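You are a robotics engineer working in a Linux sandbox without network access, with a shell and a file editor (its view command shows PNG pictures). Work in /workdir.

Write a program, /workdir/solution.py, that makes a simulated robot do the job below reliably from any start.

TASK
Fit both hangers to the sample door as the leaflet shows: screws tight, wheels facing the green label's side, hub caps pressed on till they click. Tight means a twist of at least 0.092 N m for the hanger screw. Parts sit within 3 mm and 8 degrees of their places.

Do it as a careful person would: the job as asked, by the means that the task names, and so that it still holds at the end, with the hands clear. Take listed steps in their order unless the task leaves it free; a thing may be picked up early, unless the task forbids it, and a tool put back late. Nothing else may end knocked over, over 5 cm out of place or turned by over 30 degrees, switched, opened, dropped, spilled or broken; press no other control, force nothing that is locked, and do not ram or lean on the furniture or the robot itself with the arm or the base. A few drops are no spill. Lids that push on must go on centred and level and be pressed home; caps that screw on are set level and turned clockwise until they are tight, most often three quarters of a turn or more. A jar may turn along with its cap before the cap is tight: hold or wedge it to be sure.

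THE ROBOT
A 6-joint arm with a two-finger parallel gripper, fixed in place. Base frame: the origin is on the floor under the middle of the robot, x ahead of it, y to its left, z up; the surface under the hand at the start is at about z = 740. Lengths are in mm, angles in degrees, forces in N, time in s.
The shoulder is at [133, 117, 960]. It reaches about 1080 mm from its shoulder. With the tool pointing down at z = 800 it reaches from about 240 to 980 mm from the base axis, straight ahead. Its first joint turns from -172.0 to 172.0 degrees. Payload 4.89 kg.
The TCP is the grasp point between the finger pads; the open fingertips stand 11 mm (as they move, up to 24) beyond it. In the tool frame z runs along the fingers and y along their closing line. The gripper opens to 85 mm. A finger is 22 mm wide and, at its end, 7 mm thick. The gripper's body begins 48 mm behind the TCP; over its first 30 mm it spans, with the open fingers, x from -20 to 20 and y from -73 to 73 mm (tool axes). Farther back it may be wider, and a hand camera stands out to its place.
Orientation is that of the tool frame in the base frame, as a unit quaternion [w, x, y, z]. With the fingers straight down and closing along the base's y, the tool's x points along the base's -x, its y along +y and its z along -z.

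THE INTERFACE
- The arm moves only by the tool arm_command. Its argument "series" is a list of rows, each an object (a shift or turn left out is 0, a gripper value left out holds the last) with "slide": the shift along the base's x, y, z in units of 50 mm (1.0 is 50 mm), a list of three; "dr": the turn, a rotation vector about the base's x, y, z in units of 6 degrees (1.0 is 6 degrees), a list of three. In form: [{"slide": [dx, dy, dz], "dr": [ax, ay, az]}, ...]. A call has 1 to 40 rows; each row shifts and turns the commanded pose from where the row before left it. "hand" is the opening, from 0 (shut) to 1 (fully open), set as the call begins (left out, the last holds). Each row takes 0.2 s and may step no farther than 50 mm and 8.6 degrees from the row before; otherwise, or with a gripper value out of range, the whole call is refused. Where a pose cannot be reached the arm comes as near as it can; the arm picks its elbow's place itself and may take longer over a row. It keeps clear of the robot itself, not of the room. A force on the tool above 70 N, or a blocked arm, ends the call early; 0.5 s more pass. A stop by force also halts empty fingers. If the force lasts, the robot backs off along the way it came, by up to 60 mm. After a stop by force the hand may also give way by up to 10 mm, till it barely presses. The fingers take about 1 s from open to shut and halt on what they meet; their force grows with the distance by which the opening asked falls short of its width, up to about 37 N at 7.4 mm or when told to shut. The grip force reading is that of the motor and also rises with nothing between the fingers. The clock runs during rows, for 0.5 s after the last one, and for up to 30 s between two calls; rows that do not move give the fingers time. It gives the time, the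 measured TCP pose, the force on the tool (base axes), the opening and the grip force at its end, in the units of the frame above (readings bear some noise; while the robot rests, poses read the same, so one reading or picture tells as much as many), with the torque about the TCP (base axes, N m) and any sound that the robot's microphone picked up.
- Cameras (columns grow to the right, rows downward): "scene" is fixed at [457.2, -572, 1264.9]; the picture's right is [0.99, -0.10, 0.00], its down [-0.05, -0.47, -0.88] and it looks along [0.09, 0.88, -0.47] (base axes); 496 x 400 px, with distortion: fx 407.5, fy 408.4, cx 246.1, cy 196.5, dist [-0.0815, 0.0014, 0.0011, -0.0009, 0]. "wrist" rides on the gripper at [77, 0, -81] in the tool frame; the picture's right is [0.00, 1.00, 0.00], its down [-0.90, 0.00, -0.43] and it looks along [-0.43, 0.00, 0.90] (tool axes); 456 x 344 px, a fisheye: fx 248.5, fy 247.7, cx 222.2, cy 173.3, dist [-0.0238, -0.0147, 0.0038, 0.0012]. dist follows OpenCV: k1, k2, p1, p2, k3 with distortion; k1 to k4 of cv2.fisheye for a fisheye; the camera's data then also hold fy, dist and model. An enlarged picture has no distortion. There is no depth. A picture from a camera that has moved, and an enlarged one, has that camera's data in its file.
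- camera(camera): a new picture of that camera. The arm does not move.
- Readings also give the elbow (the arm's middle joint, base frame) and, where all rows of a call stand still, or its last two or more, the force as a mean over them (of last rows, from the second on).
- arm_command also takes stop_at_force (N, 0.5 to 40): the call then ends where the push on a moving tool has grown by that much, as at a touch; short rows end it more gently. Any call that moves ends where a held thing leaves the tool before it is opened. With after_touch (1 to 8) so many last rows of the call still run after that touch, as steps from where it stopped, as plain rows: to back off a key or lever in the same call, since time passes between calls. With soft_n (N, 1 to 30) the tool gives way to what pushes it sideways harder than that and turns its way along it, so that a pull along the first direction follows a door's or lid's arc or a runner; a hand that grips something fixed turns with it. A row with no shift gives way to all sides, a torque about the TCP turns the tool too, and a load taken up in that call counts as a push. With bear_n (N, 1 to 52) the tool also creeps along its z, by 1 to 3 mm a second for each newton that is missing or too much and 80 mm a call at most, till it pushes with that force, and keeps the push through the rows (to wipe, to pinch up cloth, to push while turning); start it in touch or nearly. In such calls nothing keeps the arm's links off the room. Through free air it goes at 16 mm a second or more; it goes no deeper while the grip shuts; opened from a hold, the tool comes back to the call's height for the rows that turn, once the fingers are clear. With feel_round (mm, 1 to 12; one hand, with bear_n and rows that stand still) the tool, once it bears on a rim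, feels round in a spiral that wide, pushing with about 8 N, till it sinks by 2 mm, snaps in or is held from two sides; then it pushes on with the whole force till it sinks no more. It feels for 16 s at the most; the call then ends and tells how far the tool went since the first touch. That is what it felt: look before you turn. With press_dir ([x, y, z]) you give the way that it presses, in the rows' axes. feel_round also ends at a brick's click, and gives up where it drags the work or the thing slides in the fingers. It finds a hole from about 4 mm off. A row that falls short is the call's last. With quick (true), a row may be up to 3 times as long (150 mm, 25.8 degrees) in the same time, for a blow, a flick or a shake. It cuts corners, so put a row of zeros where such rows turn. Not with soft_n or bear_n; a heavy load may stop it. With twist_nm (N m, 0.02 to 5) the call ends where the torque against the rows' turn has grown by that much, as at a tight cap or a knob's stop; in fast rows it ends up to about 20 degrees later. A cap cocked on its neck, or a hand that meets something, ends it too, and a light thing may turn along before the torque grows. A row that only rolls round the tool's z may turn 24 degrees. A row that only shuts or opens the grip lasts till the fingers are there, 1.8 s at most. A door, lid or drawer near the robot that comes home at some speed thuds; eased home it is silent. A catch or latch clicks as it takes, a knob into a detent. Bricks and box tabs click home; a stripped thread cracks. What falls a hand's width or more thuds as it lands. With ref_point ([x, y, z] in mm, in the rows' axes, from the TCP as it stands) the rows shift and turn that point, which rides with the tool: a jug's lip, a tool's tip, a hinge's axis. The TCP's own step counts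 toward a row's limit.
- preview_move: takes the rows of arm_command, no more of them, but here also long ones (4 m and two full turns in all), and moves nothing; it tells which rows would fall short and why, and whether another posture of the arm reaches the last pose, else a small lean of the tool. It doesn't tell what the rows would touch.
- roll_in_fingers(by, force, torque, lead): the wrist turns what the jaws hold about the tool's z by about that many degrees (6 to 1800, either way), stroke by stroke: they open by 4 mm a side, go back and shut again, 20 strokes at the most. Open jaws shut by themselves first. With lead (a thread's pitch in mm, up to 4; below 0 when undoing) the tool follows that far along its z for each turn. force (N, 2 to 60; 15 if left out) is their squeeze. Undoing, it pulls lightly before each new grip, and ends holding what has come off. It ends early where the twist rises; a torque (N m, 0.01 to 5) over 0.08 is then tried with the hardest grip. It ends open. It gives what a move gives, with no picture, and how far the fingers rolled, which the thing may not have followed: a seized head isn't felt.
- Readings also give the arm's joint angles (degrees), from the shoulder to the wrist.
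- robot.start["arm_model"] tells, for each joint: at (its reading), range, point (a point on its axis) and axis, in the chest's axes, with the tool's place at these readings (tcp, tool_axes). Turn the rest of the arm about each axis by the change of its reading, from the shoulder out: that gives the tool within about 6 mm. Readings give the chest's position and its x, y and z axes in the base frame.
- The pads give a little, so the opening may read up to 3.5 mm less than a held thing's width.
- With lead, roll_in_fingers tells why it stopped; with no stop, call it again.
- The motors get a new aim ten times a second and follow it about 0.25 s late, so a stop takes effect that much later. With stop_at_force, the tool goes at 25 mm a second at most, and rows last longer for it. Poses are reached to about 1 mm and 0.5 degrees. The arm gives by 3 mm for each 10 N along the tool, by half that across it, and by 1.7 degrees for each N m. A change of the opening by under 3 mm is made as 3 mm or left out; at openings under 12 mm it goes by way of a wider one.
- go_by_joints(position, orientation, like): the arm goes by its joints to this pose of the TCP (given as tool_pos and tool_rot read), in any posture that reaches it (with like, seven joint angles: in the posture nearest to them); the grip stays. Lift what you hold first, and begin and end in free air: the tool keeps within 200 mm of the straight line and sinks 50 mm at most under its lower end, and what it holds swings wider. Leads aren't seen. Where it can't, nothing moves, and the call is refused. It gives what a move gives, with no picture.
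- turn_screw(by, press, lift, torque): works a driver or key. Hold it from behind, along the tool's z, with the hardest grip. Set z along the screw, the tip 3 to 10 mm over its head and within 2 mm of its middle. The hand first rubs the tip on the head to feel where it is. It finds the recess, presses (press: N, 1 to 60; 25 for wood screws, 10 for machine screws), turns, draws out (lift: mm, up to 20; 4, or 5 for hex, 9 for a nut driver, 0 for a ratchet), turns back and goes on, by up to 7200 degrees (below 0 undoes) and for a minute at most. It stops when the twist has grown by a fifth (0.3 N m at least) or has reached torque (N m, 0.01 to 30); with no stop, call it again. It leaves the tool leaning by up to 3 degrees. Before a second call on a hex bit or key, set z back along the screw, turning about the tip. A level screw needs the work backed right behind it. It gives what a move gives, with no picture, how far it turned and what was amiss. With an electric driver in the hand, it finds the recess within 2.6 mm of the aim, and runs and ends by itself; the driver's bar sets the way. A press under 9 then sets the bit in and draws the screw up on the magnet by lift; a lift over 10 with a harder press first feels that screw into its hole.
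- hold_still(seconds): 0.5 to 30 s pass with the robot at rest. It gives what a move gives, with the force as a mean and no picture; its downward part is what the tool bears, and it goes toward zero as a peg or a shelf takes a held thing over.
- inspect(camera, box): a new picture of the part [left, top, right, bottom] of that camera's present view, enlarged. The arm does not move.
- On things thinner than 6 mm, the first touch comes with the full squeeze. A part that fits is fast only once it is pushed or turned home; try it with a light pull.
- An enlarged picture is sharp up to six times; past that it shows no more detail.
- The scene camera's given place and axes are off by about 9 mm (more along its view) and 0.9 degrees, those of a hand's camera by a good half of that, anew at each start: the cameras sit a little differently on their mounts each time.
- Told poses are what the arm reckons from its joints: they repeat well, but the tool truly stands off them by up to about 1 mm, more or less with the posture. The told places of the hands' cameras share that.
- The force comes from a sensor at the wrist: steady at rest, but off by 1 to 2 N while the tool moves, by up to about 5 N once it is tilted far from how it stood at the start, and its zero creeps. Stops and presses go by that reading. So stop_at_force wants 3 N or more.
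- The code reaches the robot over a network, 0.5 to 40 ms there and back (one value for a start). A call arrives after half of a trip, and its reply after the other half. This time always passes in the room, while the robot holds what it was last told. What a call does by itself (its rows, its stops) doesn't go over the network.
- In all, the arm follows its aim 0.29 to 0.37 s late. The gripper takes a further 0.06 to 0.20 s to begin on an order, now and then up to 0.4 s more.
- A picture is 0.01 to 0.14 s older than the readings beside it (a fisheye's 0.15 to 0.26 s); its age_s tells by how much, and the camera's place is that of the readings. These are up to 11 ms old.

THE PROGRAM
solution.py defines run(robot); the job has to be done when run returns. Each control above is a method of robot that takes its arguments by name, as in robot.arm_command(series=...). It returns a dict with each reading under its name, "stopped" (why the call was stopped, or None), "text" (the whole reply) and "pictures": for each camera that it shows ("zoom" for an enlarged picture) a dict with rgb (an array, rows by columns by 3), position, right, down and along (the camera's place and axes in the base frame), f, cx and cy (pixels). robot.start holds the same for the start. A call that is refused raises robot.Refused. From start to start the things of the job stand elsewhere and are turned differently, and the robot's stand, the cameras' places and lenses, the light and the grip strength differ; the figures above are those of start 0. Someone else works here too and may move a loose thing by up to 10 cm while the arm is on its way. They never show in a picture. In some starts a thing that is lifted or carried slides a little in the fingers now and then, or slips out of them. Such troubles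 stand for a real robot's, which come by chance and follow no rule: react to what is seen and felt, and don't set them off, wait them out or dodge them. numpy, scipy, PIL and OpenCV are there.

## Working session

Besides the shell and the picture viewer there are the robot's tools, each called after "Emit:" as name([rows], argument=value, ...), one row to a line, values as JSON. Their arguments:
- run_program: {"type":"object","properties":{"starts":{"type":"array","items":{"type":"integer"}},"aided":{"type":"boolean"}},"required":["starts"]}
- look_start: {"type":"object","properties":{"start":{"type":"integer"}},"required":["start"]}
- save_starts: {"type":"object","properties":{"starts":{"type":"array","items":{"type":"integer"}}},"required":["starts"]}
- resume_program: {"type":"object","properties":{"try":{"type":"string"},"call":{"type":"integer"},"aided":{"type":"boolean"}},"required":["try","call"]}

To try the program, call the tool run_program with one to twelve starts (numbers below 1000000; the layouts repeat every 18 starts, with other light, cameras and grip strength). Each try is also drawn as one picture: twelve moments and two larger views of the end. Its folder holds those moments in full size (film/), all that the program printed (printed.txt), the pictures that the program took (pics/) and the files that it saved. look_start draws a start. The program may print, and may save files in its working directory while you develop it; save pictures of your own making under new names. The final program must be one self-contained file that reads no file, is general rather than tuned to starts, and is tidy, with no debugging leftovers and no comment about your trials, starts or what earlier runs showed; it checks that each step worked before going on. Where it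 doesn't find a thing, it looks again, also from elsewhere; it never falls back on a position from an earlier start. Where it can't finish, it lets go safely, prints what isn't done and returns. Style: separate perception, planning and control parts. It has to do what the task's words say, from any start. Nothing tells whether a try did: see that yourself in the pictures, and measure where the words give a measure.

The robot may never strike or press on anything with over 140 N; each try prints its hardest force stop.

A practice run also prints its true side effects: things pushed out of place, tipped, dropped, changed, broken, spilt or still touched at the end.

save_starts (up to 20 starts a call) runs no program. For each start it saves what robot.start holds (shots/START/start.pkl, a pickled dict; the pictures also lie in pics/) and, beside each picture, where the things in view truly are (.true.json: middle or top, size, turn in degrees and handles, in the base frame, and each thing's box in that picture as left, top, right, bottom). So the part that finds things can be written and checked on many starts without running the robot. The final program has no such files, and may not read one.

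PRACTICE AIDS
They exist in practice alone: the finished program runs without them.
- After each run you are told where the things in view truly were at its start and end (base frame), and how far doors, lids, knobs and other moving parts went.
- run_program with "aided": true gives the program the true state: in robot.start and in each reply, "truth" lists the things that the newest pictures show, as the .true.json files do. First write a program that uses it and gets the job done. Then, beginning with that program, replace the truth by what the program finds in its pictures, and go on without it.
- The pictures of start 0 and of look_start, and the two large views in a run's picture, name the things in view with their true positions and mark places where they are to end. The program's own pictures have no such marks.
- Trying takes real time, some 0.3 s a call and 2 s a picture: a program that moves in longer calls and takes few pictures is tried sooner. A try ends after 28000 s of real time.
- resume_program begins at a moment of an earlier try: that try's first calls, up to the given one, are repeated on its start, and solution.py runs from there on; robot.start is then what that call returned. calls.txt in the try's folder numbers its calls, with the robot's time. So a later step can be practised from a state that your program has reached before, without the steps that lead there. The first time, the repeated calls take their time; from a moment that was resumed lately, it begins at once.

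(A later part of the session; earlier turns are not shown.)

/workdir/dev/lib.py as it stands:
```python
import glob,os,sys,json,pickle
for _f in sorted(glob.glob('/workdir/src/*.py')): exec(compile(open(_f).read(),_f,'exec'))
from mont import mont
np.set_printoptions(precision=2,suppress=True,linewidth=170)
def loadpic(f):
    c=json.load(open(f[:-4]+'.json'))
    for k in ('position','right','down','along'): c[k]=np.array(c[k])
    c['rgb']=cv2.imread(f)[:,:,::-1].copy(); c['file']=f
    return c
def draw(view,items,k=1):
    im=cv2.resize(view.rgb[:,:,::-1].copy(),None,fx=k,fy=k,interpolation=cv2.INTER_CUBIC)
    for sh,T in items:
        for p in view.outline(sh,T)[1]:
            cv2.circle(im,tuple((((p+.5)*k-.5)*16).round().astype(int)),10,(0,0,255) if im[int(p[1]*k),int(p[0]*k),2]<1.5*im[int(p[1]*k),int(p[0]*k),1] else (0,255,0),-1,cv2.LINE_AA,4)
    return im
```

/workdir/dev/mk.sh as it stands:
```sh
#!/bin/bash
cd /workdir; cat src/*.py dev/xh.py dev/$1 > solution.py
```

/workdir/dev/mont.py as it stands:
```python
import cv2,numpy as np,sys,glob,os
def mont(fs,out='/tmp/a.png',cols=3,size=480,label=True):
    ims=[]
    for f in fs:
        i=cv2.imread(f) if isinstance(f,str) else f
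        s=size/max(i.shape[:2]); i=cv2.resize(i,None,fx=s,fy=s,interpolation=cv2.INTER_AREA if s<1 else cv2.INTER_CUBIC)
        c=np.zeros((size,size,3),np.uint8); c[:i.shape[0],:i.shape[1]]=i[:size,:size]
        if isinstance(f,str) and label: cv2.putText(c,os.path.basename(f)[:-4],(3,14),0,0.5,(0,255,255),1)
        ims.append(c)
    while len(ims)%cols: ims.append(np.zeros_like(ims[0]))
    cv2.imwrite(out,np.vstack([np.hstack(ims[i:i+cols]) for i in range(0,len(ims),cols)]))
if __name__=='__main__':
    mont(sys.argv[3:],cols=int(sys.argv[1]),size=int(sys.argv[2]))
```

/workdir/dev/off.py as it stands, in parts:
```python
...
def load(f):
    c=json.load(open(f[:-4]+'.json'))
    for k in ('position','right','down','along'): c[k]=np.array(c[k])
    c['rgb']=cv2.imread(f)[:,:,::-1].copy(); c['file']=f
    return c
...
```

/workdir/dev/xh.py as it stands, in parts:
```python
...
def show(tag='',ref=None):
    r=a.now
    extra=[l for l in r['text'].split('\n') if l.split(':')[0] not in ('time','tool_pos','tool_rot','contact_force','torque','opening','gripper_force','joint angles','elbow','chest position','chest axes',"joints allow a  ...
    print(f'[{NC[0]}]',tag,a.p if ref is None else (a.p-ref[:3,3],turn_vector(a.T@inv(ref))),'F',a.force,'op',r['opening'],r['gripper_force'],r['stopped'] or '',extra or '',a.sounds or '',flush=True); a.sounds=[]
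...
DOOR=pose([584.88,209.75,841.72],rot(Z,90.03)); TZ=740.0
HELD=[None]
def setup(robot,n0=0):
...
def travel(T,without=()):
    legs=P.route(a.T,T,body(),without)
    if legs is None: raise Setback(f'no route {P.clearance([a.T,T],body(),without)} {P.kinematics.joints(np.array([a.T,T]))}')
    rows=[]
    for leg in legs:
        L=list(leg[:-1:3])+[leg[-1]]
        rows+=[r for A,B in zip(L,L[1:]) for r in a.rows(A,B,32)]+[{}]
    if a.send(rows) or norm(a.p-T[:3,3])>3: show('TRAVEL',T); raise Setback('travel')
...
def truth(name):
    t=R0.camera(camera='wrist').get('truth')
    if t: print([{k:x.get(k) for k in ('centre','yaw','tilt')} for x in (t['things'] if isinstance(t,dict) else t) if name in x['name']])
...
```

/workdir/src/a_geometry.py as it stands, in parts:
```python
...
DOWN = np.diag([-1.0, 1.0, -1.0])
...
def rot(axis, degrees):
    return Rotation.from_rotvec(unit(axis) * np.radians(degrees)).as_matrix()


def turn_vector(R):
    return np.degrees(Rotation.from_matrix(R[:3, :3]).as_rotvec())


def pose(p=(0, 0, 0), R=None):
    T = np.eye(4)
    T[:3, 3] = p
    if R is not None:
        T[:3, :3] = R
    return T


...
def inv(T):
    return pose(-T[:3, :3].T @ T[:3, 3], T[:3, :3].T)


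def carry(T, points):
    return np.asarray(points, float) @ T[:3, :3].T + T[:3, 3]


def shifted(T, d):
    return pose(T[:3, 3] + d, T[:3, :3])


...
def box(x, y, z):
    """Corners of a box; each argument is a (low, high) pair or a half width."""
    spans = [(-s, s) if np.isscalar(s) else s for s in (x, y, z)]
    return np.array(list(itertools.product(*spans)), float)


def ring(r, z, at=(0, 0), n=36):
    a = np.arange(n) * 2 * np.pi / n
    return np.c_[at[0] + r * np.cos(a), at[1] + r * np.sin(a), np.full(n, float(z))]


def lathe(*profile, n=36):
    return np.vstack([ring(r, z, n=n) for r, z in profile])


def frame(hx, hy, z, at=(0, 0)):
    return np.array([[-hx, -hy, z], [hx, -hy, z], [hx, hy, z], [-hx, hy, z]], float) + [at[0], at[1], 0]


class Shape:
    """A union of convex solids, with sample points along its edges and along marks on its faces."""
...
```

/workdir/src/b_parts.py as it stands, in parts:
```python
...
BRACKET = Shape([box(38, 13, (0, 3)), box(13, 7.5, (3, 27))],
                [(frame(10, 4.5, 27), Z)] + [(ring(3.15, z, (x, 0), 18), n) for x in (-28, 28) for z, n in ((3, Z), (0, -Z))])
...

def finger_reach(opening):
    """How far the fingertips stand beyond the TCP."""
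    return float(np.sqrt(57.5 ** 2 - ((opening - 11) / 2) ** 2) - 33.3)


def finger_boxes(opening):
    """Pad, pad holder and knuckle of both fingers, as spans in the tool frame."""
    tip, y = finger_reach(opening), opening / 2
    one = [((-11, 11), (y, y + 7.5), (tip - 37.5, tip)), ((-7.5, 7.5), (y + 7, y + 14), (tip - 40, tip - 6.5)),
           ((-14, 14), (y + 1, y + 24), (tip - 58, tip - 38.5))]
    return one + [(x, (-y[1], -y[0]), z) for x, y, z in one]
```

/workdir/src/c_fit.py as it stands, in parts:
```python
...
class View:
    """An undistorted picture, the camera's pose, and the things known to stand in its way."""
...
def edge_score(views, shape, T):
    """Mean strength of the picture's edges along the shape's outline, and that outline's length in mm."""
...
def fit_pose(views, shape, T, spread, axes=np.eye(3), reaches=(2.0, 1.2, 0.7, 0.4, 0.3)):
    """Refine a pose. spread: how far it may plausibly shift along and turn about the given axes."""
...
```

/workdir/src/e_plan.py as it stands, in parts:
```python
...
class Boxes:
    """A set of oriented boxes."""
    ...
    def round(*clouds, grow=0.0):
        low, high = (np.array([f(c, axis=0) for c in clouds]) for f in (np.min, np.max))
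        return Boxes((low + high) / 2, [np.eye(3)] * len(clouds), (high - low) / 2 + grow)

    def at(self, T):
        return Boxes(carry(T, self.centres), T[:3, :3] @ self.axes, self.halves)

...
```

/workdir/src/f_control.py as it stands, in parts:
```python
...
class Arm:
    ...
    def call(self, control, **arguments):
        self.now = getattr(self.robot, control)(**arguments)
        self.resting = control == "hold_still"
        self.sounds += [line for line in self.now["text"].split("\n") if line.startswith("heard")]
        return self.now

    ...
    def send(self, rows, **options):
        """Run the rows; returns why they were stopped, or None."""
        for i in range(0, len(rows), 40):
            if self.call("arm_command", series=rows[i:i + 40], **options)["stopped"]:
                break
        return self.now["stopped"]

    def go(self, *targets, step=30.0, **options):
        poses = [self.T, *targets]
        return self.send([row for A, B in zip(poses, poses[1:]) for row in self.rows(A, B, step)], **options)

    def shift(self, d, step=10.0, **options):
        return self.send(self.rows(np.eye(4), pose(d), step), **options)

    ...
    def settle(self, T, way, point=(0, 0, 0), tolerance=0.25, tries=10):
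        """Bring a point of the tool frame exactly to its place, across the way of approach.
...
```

View /tmp/a.png

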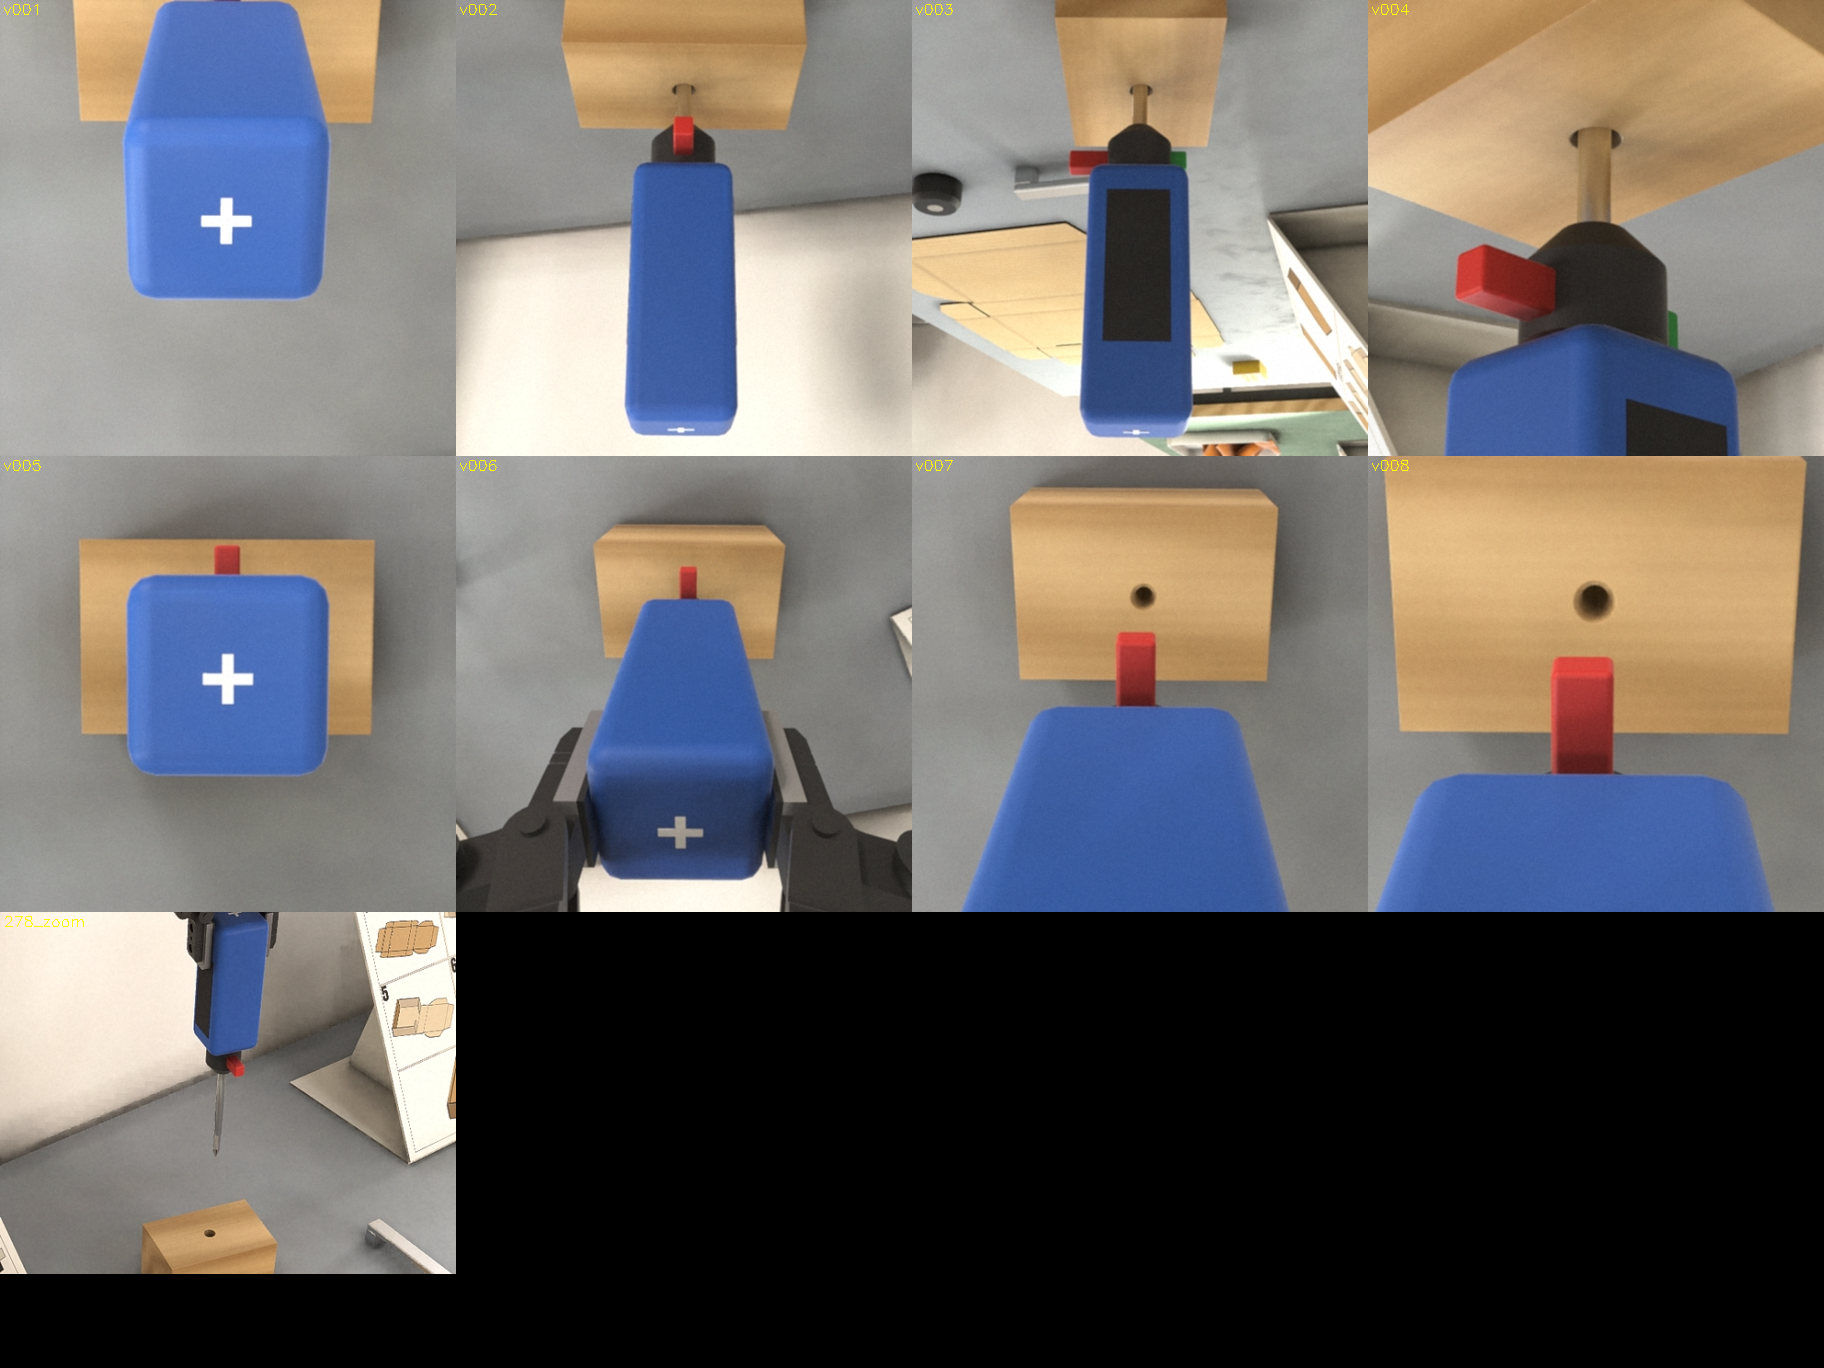

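```bash
cd /workdir && python3 - <<'E'
p='/workdir/src/b_parts.py'; s=open(p).read()
s=s.replace('''

def finger_reach''','''

def rounded_box(half, low, high, r):
    """Corners of an upright square bar with rounded edges."""
    quarter = np.radians([0, 22.5, 45, 67.5, 90])
    ball = np.array([(np.cos(a) * np.cos(b), np.sin(a) * np.cos(b), np.sin(b)) for a in quarter for b in quarter]) * r
    corners = [(ball + [half - r, half - r, 0]) * [sx, sy, sz] + [0, 0, z]
               for sx in (-1, 1) for sy in (-1, 1) for sz, z in ((-1, low + r), (1, high - r))]
    return np.unique(np.vstack(corners).round(4), axis=0)


# The driver has its origin at the tip, and the red end of its way bar along x.
DRIVER_LENGTH = 220.0
BIT = Shape([lathe((0.6, 0), (2.4, 3.5), (2.4, 14), n=16), lathe((3, 16), (3, 86), n=16)], step=1.5)
DRIVER = Shape([rounded_box(21, 110, DRIVER_LENGTH, 5.5), lathe((6, 86), (14, 95), (14, 110), n=24), box((-22, 32), 4, (98, 106)), *BIT.solids],
               [(frame(*half, DRIVER_LENGTH), Z) for half in ((5.2, 1.2), (1.2, 5.2))], step=1.5)
TOOL_BLOCK = Shape([box(35, 52.5, (0, 70))], [(ring(4.8, 70, n=20), Z)], step=1.5)


def finger_reach''',1)
open(p,'w').write(s)
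E
cat >> dev/lib.py <<'E'
def loadview(f):
    d=pickle.load(open(f,'rb')); v=View(dict(rgb=d['rgb'],f=d['f'],cx=d['c'][0],cy=d['c'][1]),d['tool'],inv(d['tool'])@d['T'])
    v.blockers=[(Shape([box(*s) for s in finger_boxes(d['op'])],step=100),v.tool,.5)]; v.d=d
    return v
E
cd dev; cat > m6.py <<'E'
from lib import *
vs=[loadview(f'/workdir/runs/025_start2/v00{i}.pkl') for i in range(1,9)]
T=pose([750,-76,746],rot(Z,165)); T=fit_pose(vs[:5],DRIVER,T,(2,2,2,1,1,2)); print(T[:3,3],turn_vector(T),T[:3,2],edge_score(vs[:5],DRIVER,T))
B=pose([750,-76,740],rot(Z,165))
for v in vs[:5]: v.blockers.append((DRIVER,T,.5))
B=fit_pose(vs[:5],TOOL_BLOCK,B,(2,2,0,0,0,2)); print(B[:3,3],turn_vector(B))
for v in vs[:5]: v.blockers.pop()
mont([draw(v,[(DRIVER,T),(TOOL_BLOCK,B)],2) for v in vs[:6]],cols=3,size=660)
E
python3 m6.py
```

```text
[750.05 -76.19 745.26] [ -0.62   0.11 164.9 ] [-0.01  0.    1.  ] (np.float64(0.6425037973781993), np.float64(2161.232058720505))
[749.6  -76.38 740.  ] [  0.     0.   164.88]
```

View /tmp/a.png

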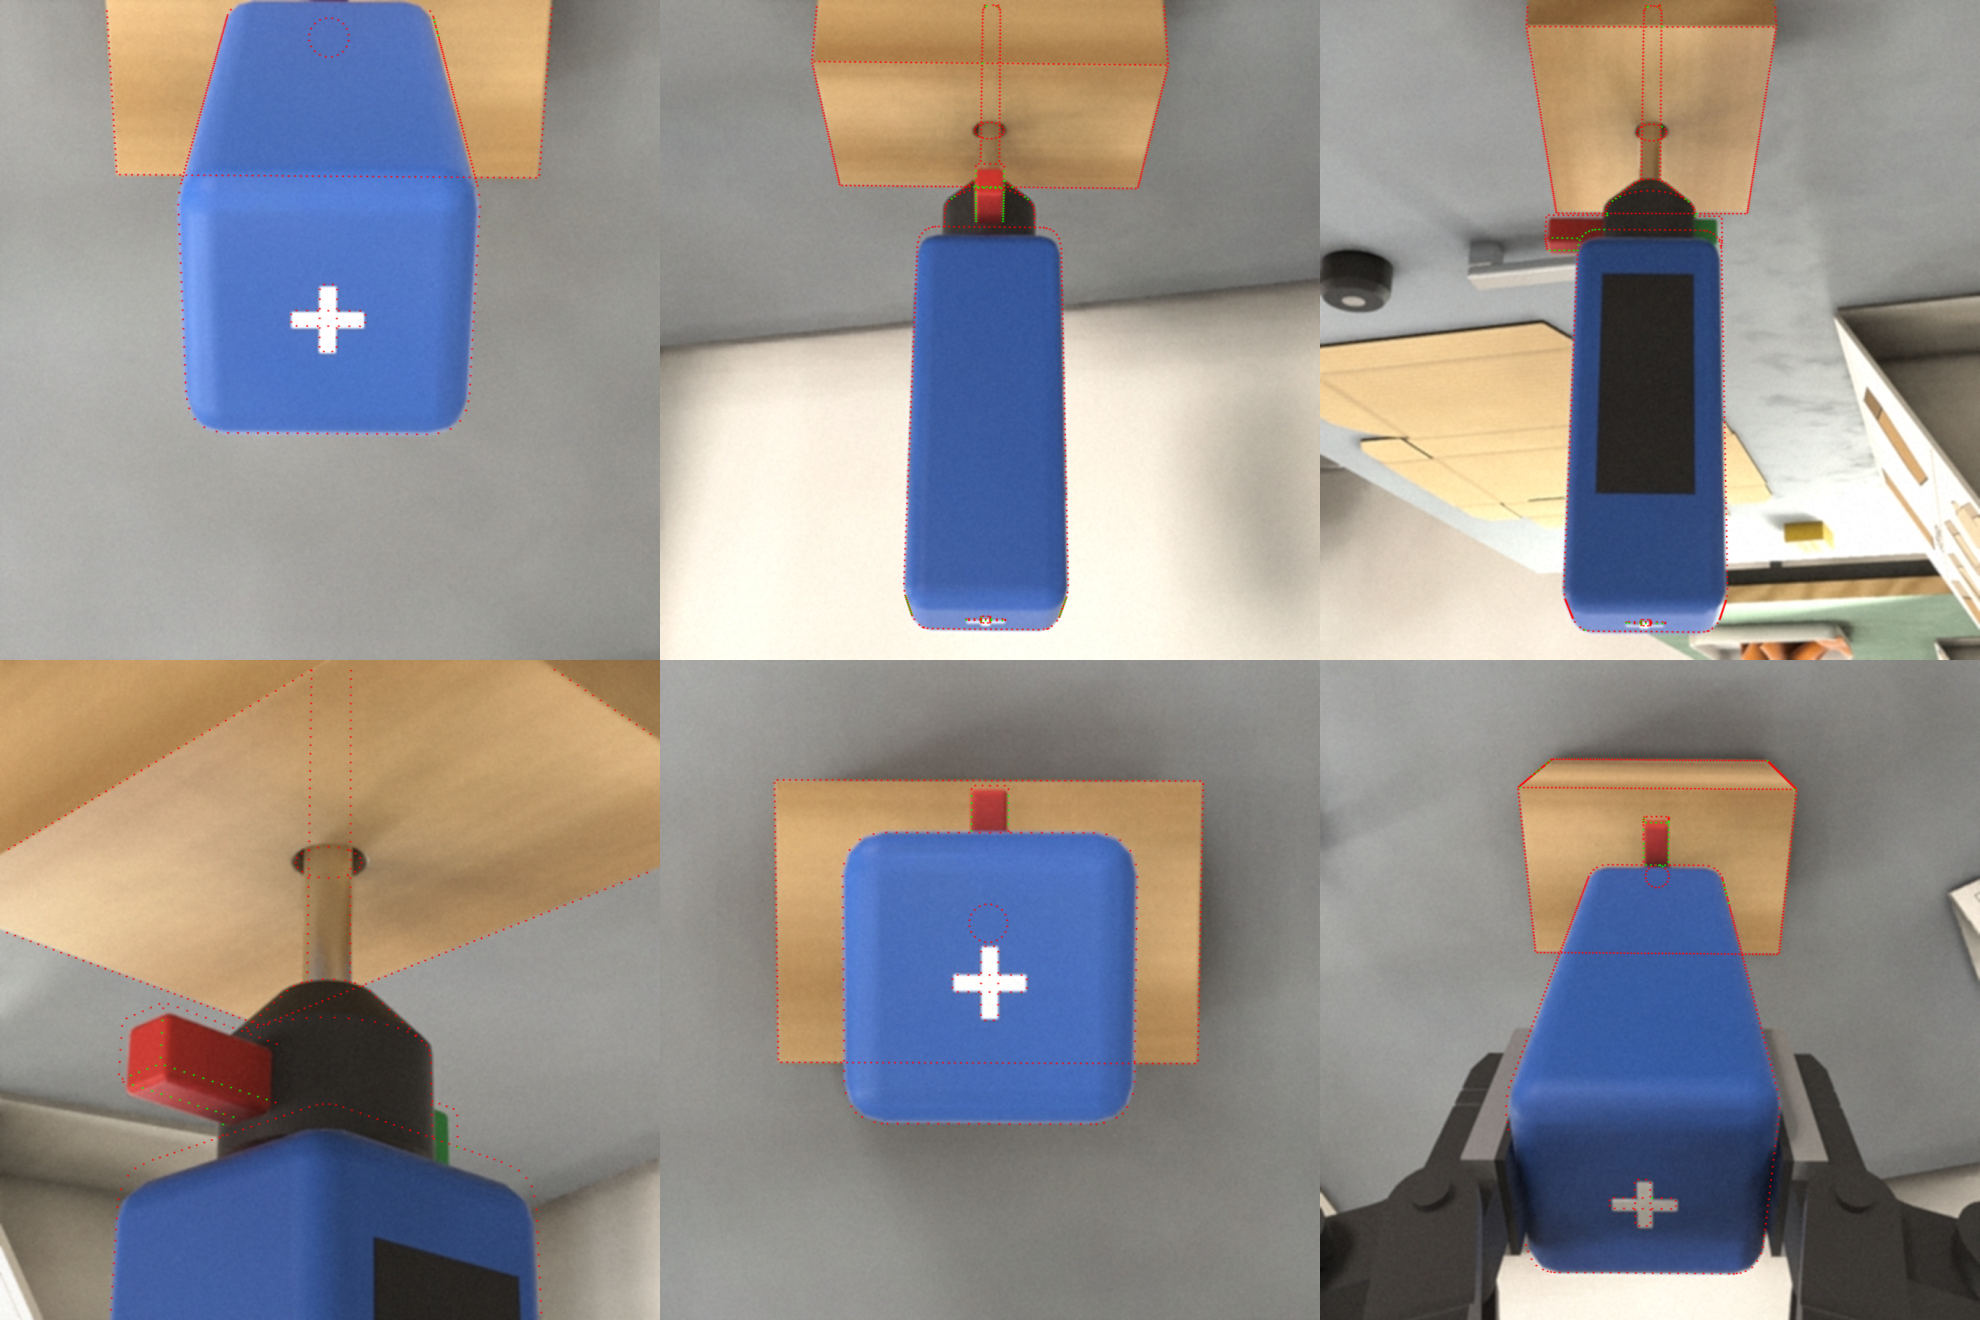

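```bash
cd /workdir && sed -i 's/rounded_box(21, 110, DRIVER_LENGTH, 5.5), lathe((6, 86), (14, 95), (14, 110), n=24), box((-22, 32), 4, (98, 106))/rounded_box(20.7, 114, DRIVER_LENGTH, 5.5), lathe((6, 86), (14, 95), (14, 114), n=24), box((-21, 31), 3.5, (99, 106.5))/' src/b_parts.py && tail -3 runs/025_start2/calls.txt && cat > dev/x10.py <<'E'
def run(robot):
    setup(robot,242)
    for k in (115,-115): P.things[f'b{k}']=Boxes.round(*BRACKET.solids,box(35,6,(3,21))).at(DOOR@pose([k,0,0]))
    P.things['driver']=Boxes.round(box(53,35,(0,70))).at(pose([750,-76,TZ],rot(Z,-105)))
    W=pose([749.5,-75.7,951.1],rot(Z,-15)@DOWN); G=inv(W)@pose([750.05,-76.19,745.5],rot(Z,165)); HELD[0]=DRIVER,G
    for hx,kw in ((143,dict(by=3600,press=10,torque=.15)),(87,dict(by=3600,press=15)),(-87,dict(by=7200,press=20,torque=.3,lift=4))):
        head=carry(DOOR,[hx,0,19.4]); U=pose(head+[0,0,6]-DOWN@G[:3,3],DOWN); travel(shifted(U,[0,0,20])); a.go(U,step=8); a.settle(U,-Z,G[:3,3],.5); show('over',U)
        print(a.call('turn_screw',**kw)['text']); show('after',U); a.shift([0,0,30]); truth('hanger screw')
    show('end')
E
dev/mk.sh x10.py
```

```text
240 298.2 s inspect
241 298.3 s inspect
242 298.3 s camera
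```

Emit:
resume_program(try="runs/025_start2", call=242, aided=true)

```text
start 2: the program crashed; ended at 304 s after 3 calls; force stops 0; side effects: hg tools power is still touched; picture: runs/026_start2/film.png
truly, at the start (base frame, mm): hanger bracket middle [555.0, 429.0, 753.0], turned 4.0 degrees; axle post middle [670.0, 418.0, 755.0], turned 43.0 degrees; nylon wheel middle [405.0, -31.0, 745.0], turned 131.0 degrees; hanger bracket middle [620.0, 513.0, 753.0], turned -60.0 degrees; axle post middle [509.0, 154.0, 755.0], turned 47.0 degrees; hanger screw middle [384.0, 55.0, 743.0], turned 45.0 degrees; hanger screw middle [409.0, 87.0, 743.0], turned 139.0 degrees; hub cap middle [513.0, 31.0, 745.0], turned -68.0 degrees; hanger screw middle [449.0, 111.0, 744.0], turned -75.0 degrees; hub cap middle [376.0, 253.0, 745.0], turned -39.0 degrees; electric cross screwdriver middle [749.0, -76.0, 899.0], turned -105.0 degrees; screw block middle [520.0, -60.0, 750.0], turned -90.0 degrees; way bar (green end pushed in: it drives in; red: o middle [744.0, -74.0, 848.0], slid to 5.0 (shut -5.0, open 5.0); rubber door stop middle [535.0, -260.0, 750.0], turned -90.0 degrees; tool block middle [750.0, -76.0, 775.0], turned -105.0 degrees; pull handle middle [660.0, -260.0, 750.0], turned -2.0 degrees
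truly, at the end (base frame, mm): hanger bracket middle [585.0, 95.0, 855.0], turned -90.0 degrees; axle post middle [670.0, 418.0, 755.0], turned 43.0 degrees; nylon wheel middle [405.0, -31.0, 745.0], turned 131.0 degrees; hanger bracket middle [585.0, 325.0, 855.0], turned -90.0 degrees; axle post middle [509.0, 154.0, 755.0], turned 47.0 degrees; nylon wheel middle [626.0, 236.0, 745.0], turned -80.0 degrees; hanger screw middle [585.0, 123.0, 851.0], turned -72.0 degrees; hanger screw middle [585.0, 297.0, 851.0], turned -76.0 degrees; hub cap middle [513.0, 31.0, 745.0], turned -68.0 degrees; hanger screw middle [585.0, 353.0, 851.0], turned 121.0 degrees; hub cap middle [376.0, 253.0, 745.0], turned -39.0 degrees; electric cross screwdriver middle [583.0, 353.0, 1021.0], turned -90.0 degrees; way bar (green end pushed in: it drives in; red: o middle [578.0, 354.0, 971.0], slid to 5.0 (shut -5.0, open 5.0); electric cross screwdriver shaft middle [584.0, 354.0, 917.0], turned to -0.0 degrees (shut 0.0, open 360.0); hanger leaflet middle [864.0, 293.0, 873.0], turned -76.0 degrees
truly, parts that move: way bar (green end pushed in: it drives in; red: o slides from -5 (shut) to 5 (open) mm: 5 at the start, 5 to 5 on the way, 5 at the end; electric cross screwdriver shaft turns from 0 (shut) to 360 (open) degrees: -0 at the start, -0 to -0 on the way, -0 at the end
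[244] over (array([-0.65,  0.02,  0.38]), array([ 0.11, -0.11,  0.34])) F [-1.  -0.6 -3.8] op 41.9 31.7  ['stops so far: 3, the hardest at 78 N'] 
Traceback (most recent call last):
  File "solution.py", line 845, in run
    print(a.call('turn_screw',**kw)['text']); show('after',U); a.shift([0,0,30]); truth('hanger screw')
          ~~~~~~^^^^^^^^^^^^^^^^^^^
  File "solution.py", line 665, in call
    self.now = getattr(self.robot, control)(**arguments)
               ~~~~~~~~~~~~~~~~~~~~~~~~~~~~^^^^^^^^^^^^^
  File "solution.py", line 773, in f
    def f(**kw): NC[0]+=1; return getattr(s.r,k)(**kw)
                                  ~~~~~~~~~~~~~~^^^^^^
Refused: null is not a number from 0 to 20
```

```bash
cd /workdir && sed -i 's/dict(by=3600,press=10,torque=.15)/dict(by=3600,press=10,torque=.15,lift=4)/; s/dict(by=3600,press=15)/dict(by=3600,press=15,lift=0,torque=1)/' dev/x10.py && dev/mk.sh x10.py
```

```text
(no output)
```

Emit:
resume_program(try="runs/025_start2", call=242, aided=true)

```text
start 2: the program ran to its end; ended at 405 s after 20 calls; force stops 0; side effects: hg tools power is still touched; picture: runs/027_start2/film.png
truly, at the start (base frame, mm): hanger bracket middle [555.0, 429.0, 753.0], turned 4.0 degrees; axle post middle [670.0, 418.0, 755.0], turned 43.0 degrees; nylon wheel middle [405.0, -31.0, 745.0], turned 131.0 degrees; hanger bracket middle [620.0, 513.0, 753.0], turned -60.0 degrees; axle post middle [509.0, 154.0, 755.0], turned 47.0 degrees; hanger screw middle [384.0, 55.0, 743.0], turned 45.0 degrees; hanger screw middle [409.0, 87.0, 743.0], turned 139.0 degrees; hub cap middle [513.0, 31.0, 745.0], turned -68.0 degrees; hanger screw middle [449.0, 111.0, 744.0], turned -75.0 degrees; hub cap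 middle [376.0, 253.0, 745.0], turned -39.0 degrees; electric cross screwdriver middle [749.0, -76.0, 899.0], turned -105.0 degrees; screw block middle [520.0, -60.0, 750.0], turned -90.0 degrees; way bar (green end pushed in: it drives in; red: o middle [744.0, -74.0, 848.0], slid to 5.0 (shut -5.0, open 5.0); rubber door stop middle [535.0, -260.0, 750.0], turned -90.0 degrees; tool block middle [750.0, -76.0, 775.0], turned -105.0 degrees; pull handle middle [660.0, -260.0, 750.0], turned -2.0 degrees
truly, at the end (base frame, mm): hanger bracket middle [585.0, 95.0, 855.0], turned -90.0 degrees; axle post middle [670.0, 418.0, 755.0], turned 43.0 degrees; nylon wheel middle [405.0, -31.0, 745.0], turned 131.0 degrees; hanger bracket middle [585.0, 325.0, 855.0], turned -90.0 degrees; axle post middle [509.0, 154.0, 755.0], turned 47.0 degrees; nylon wheel middle [626.0, 236.0, 745.0], turned -80.0 degrees; hub cap middle [513.0, 31.0, 745.0], turned -68.0 degrees; hub cap middle [376.0, 253.0, 745.0], turned -39.0 degrees; electric cross screwdriver middle [584.0, 123.0, 1030.0], turned -89.0 degrees; way bar (green end pushed in: it drives in; red: o middle [579.0, 123.0, 979.0], slid to 5.0 (shut -5.0, open 5.0); electric cross screwdriver shaft middle [585.0, 123.0, 926.0], turned to -6772.9 degrees (shut 0.0, open 360.0); screw block middle [520.0, -60.0, 750.0], turned -90.0 degrees; tool block middle [750.0, -76.0, 775.0], turned -105.0 degrees; hanger leaflet middle [864.0, 293.0, 873.0], turned -76.0 degrees
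truly, parts that move: way bar (green end pushed in: it drives in; red: o slides from -5 (shut) to 5 (open) mm: 5 at the start, 5 to 5 on the way, 5 at the end; electric cross screwdriver shaft turns from 0 (shut) to 360 (open) degrees: -0 at the start, -6772.9 to -0 on the way, -6772.9 at the end
0.23,  1.26])) F [-0.6 -0.1 -5.7] op 41.9 31.8 the twist has grown ['heard: click', 'stops so far: 3, the hardest at 78 N', 'turned: 0.0', 'stopped: the twist has grown'] ['heard: click']
[{'centre': [585.0, 123.0, 851.0], 'yaw': -72.0, 'tilt': 0}, {'centre': [585.0, 297.0, 851.0], 'yaw': -76.0, 'tilt': 0}, {'centre': [585.0, 353.0, 839.0], 'yaw': 86.0, 'tilt': 0}]
[252] over (array([-0.88, -0.68, -0.12]), array([ 0.23, -0.23,  0.11])) F [-1.3 -0.9 -3.3] op 41.9 32.0  ['stops so far: 3, the hardest at 78 N'] 
time: 369.0
tool_pos: [585.5, 295.6, 1050.9]
tool_rot: [0.001, -0.013, 1.0, 0.004]
contact_force: [-0.7, -0.4, -6.4]
torque: [0.03, -0.11, 0.09]
opening: 41.9
gripper_force: 32.5
joint angles: [16.3, 14.0, 0.0, 87.8, 101.9, 89.5, 14.9]
elbow: [157.1, 36.1, 1372.0]
chest position: [-0.0, -0.2, 960.0]
chest axes: [[1.0, 0.0, -0.0001], [0.0, 1.0, -0.0001], [0.0001, 0.0001, 1.0]]
heard: click
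stops so far: 3, the hardest at 78 N
turned: 0.0
stopped: the twist has grown
[253] after (array([  1.32,  -1.48, -21.82]), array([ 0.46, -0.11,  1.49])) F [-0.7 -0.4 -6.4] op 41.9 32.5 the twist has grown ['heard: click', 'stops so far: 3, the hardest at 78 N', 'turned: 0.0', 'stopped: the twist has grown'] ['heard: click']
[{'centre': [585.0, 123.0, 851.0], 'yaw': -72.0, 'tilt': 0}, {'centre': [585.0, 297.0, 839.0], 'yaw': -111.0, 'tilt': 0}, {'centre': [585.0, 353.0, 839.0], 'yaw': 86.0, 'tilt': 0}]
[259] over (array([-1.07, -0.98, -0.42]), array([ 0.34, -0.23, -0.11])) F [-0.9  0.1 -3.4] op 41.9 31.9  ['stops so far: 3, the hardest at 78 N'] 
time: 403.4
tool_pos: [583.9, 123.0, 1051.0]
tool_rot: [0.004, -0.012, 1.0, 0.001]
contact_force: [-0.8, -0.5, -6.7]
torque: [0.04, -0.08, 0.08]
opening: 41.9
gripper_force: 32.8
joint angles: [-1.3, 5.1, 0.0, 98.4, 104.0, 89.9, -2.7]
elbow: [97.9, 6.1, 1383.1]
chest position: [-0.0, -0.2, 960.0]
chest axes: [[1.0, 0.0, -0.0001], [0.0, 1.0, 0.0], [0.0001, 0.0, 1.0]]
heard: click
stops so far: 3, the hardest at 78 N
turned: 0.0
stopped: the twist has grown
[260] after (array([ -0.37,  -0.08, -21.72]), array([ 0.11, -0.46,  1.38])) F [-0.8 -0.5 -6.7] op 41.9 32.8 the twist has grown ['heard: click', 'stops so far: 3, the hardest at 78 N', 'turned: 0.0', 'stopped: the twist has grown'] ['heard: click']
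[{'centre': [585.0, 297.0, 839.0], 'yaw': -111.0, 'tilt': 0}, {'centre': [585.0, 353.0, 839.0], 'yaw': 86.0, 'tilt': 0}]
[262] end [ 584.   122.9 1081.9] F [-0.5 -0.3 -3.6] op 41.9 33.1  ['stops so far: 3, the hardest at 78 N']
```

```bash
cd /workdir && head -20 runs/027_start2/printed.txt | cut -c1-200; cat runs/027_start2/calls.txt | tail -21; cat > dev/x10.py <<'E'
def run(robot):
    setup(robot,260); show('start'); print(a.now['torque'])
    for i in range(3): a.call('hold_still',seconds=1); print(a.now['torque'],a.force)
    for i in range(8):
        a.send([{'dr':[0,0,-3/6]}]); print(a.now['torque'],a.force,turn_vector(a.T@pose(R=DOWN.T)),a.sounds)
    truth('screw')
    a.shift([0,0,10]); print(a.now['torque'],a.force); truth('screw')
    print(a.call('turn_screw',by=3600,press=15,lift=4,torque=.3)['text']);a.shift([0,0,30]); truth('screw')
E
dev/mk.sh x10.py
```

```text
[245] over (array([ 0.05, -0.68, -0.12]), array([ 0.23, -0.11,  0.  ])) F [-0.8 -0.8 -3.7] op 41.9 32.3  ['stops so far: 3, the hardest at 78 N'] 
time: 336.4
tool_pos: [584.3, 352.0, 1051.2]
tool_rot: [0.002, -0.011, 1.0, 0.003]
contact_force: [-0.6, -0.1, -5.7]
torque: [-0.03, -0.1, 0.04]
opening: 41.9
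gripper_force: 31.8
joint angles: [21.6, 17.8, 0.0, 82.7, 100.9, 89.8, 20.3]
elbow: [177.8, 54.1, 1365.0]
chest position: [-0.0, -0.1, 960.0]
chest axes: [[1.0, 0.0, -0.0001], [0.0, 1.0, -0.0001], [0.0001, 0.0001, 1.0]]
heard: click
stops so far: 3, the hardest at 78 N
turned: 0.0
stopped: the twist has grown
[246] after (array([  0.15,  -1.08, -21.52]), array([ 0.34, -0.23,  1.26])) F [-0.6 -0.1 -5.7] op 41.9 31.8 the twist has grown ['heard: click', 'stops so far: 3, the hardest at 78 N', 'turned: 0.0', 
[{'centre': [585.0, 123.0, 851.0], 'yaw': -72.0, 'tilt': 0}, {'centre': [585.0, 297.0, 851.0], 'yaw': -76.0, 'tilt': 0}, {'centre': [585.0, 353.0, 839.0], 'yaw': 86.0, 'tilt': 0}]
[252] over (array([-0.88, -0.68, -0.12]), array([ 0.23, -0.23,  0.11])) F [-1.3 -0.9 -3.3] op 41.9 32.0  ['stops so far: 3, the hardest at 78 N'] 
time: 369.0
242 298.3 s camera
243 302.3 s arm_command
244 303.5 s arm_command
245 304.7 s arm_command
246 336.4 s turn_screw
247 337.7 s arm_command
248 337.7 s camera
249 339.3 s arm_command
250 340.5 s arm_command
251 341.7 s arm_command
252 342.9 s arm_command
253 369.0 s turn_screw
254 370.2 s arm_command
255 370.2 s camera
256 372.3 s arm_command
257 373.5 s arm_command
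258 374.7 s arm_command
259 375.9 s arm_command
260 403.4 s turn_screw
261 404.6 s arm_command
262 404.6 s camera
```

Emit:
resume_program(try="runs/027_start2", call=260, aided=true)

```text
start 2: the program ran to its end; ended at 445 s after 17 calls; force stops 0; side effects: hg tools power is still touched; picture: runs/028_start2/film.png
truly, at the start (base frame, mm): hanger bracket middle [555.0, 429.0, 753.0], turned 4.0 degrees; axle post middle [670.0, 418.0, 755.0], turned 43.0 degrees; nylon wheel middle [405.0, -31.0, 745.0], turned 131.0 degrees; hanger bracket middle [620.0, 513.0, 753.0], turned -60.0 degrees; axle post middle [509.0, 154.0, 755.0], turned 47.0 degrees; hanger screw middle [384.0, 55.0, 743.0], turned 45.0 degrees; hanger screw middle [409.0, 87.0, 743.0], turned 139.0 degrees; hub cap middle [513.0, 31.0, 745.0], turned -68.0 degrees; hanger screw middle [449.0, 111.0, 744.0], turned -75.0 degrees; hub cap middle [376.0, 253.0, 745.0], turned -39.0 degrees; electric cross screwdriver middle [749.0, -76.0, 899.0], turned -105.0 degrees; screw block middle [520.0, -60.0, 750.0], turned -90.0 degrees; way bar (green end pushed in: it drives in; red: o middle [744.0, -74.0, 848.0], slid to 5.0 (shut -5.0, open 5.0); rubber door stop middle [535.0, -260.0, 750.0], turned -90.0 degrees; tool block middle [750.0, -76.0, 775.0], turned -105.0 degrees; pull handle middle [660.0, -260.0, 750.0], turned -2.0 degrees
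truly, at the end (base frame, mm): hanger bracket middle [585.0, 95.0, 855.0], turned -90.0 degrees; axle post middle [670.0, 418.0, 755.0], turned 43.0 degrees; nylon wheel middle [405.0, -31.0, 745.0], turned 131.0 degrees; hanger bracket middle [585.0, 325.0, 855.0], turned -90.0 degrees; axle post middle [509.0, 154.0, 755.0], turned 47.0 degrees; nylon wheel middle [626.0, 236.0, 745.0], turned -80.0 degrees; hanger screw middle [585.0, 297.0, 839.0], turned -111.0 degrees; hub cap middle [513.0, 31.0, 745.0], turned -68.0 degrees; hub cap middle [376.0, 253.0, 745.0], turned -39.0 degrees; electric cross screwdriver middle [583.0, 124.0, 1030.0], turned -110.0 degrees; way bar (green end pushed in: it drives in; red: o middle [579.0, 126.0, 980.0], slid to 5.0 (shut -5.0, open 5.0); electric cross screwdriver shaft middle [584.0, 124.0, 926.0], turned to -6773.9 degrees (shut 0.0, open 360.0); screw block middle [520.0, -60.0, 750.0], turned -90.0 degrees; tool block middle [750.0, -76.0, 775.0], turned -105.0 degrees; hanger leaflet middle [864.0, 293.0, 873.0], turned -76.0 degrees
truly, parts that move: way bar (green end pushed in: it drives in; red: o slides from -5 (shut) to 5 (open) mm: 5 at the start, 5 to 5 on the way, 5 at the end; electric cross screwdriver shaft turns from 0 (shut) to 360 (open) degrees: -0 at the start, -6773.9 to -0 on the way, -6773.9 at the end
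[260] start [ 584.   123.1 1050.9] F [-0.8 -0.5 -6.7] op 41.9 32.4 the twist has grown ['heard: click', 'stops so far: 3, the hardest at 78 N', 'turned: 0.0', 'stopped: the twist has grown'] 
[0.04, -0.08, 0.08]
[0.05, -0.06, 0.08] [-0.8  -0.63 -6.41]
[0.05, -0.08, 0.07] [-0.81 -0.63 -6.19]
[0.05, -0.1, 0.05] [-0.84 -0.62 -5.94]
[0.04, -0.07, 0.78] [-0.6 -0.6 -6.3] [ 0.11 -0.46 -0.23] []
[-0.03, -0.03, 0.96] [-0.5 -0.7 -6.6] [ 0.   -0.46 -3.21] []
[0.04, -0.06, 0.95] [-0.5 -0.7 -6.4] [ 0.   -0.34 -6.07] []
[-0.02, -0.03, 0.99] [-0.3 -0.4 -6.3] [-0.11 -0.34 -8.95] []
[0.07, -0.03, 1.12] [-0.2 -0.9 -6.1] [ -0.11  -0.34 -11.93] []
[-0.05, -0.01, 1.17] [ 0.   0.  -6.7] [  0.    -0.46 -14.7 ] []
[0.0, -0.02, 1.28] [-0.6 -0.3 -7.1] [ -0.12  -0.58 -17.49] []
[-0.01, -0.12, 1.35] [-1.  -0.3 -6.7] [ -0.12  -0.46 -20.51] []
[{'centre': [585.0, 297.0, 839.0], 'yaw': -111.0, 'tilt': 0}, {'centre': [585.0, 353.0, 839.0], 'yaw': 86.0, 'tilt': 0}, {'centre': [584.0, 124.0, 999.0], 'yaw': -110.0, 'tilt': 0}, {'centre': [585.0, 123.0, 895.0], 'yaw': None, 'tilt': None}, {'centre': [520.0, -60.0, 750.0], 'yaw': -90.0, 'tilt': 0}]
[-0.13, -0.56, 0.7] [  1.8  -0.5 -29.6]
[{'centre': [585.0, 297.0, 839.0], 'yaw': -111.0, 'tilt': 0}, {'centre': [585.0, 353.0, 839.0], 'yaw': 86.0, 'tilt': 0}, {'centre': [584.0, 124.0, 999.0], 'yaw': -111.0, 'tilt': 1}, {'centre': [585.0, 123.0, 895.0], 'yaw': None, 'tilt': None}, {'centre': [520.0, -60.0, 750.0], 'yaw': -90.0, 'tilt': 0}]
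time: 444.1
tool_pos: [583.8, 123.7, 1051.2]
tool_rot: [0.005, 0.172, 0.985, -0.001]
contact_force: [-0.4, -0.8, -6.7]
torque: [0.1, -0.03, 0.09]
opening: 41.9
gripper_force: 32.6
joint angles: [-1.1, 5.1, 0.0, 98.4, 104.1, 90.2, 18.7]
elbow: [98.1, 5.9, 1383.0]
chest position: [-0.0, -0.2, 960.0]
chest axes: [[1.0, 0.0, -0.0001], [0.0, 1.0, 0.0], [0.0001, 0.0, 1.0]]
heard: click
stops so far: 3, the hardest at 78 N
turned: 0.0
stopped: the twist has grown
[{'centre': [585.0, 297.0, 839.0], 'yaw': -111.0, 'tilt': 0}, {'centre': [585.0, 353.0, 839.0], 'yaw': 86.0, 'tilt': 0}, {'centre': [583.0, 124.0, 1030.0], 'yaw': -110.0, 'tilt': 1}, {'centre': [584.0, 124.0, 926.0], 'yaw': None, 'tilt': None}, {'centre': [520.0, -60.0, 750.0], 'yaw': -90.0, 'tilt': 0}]
```

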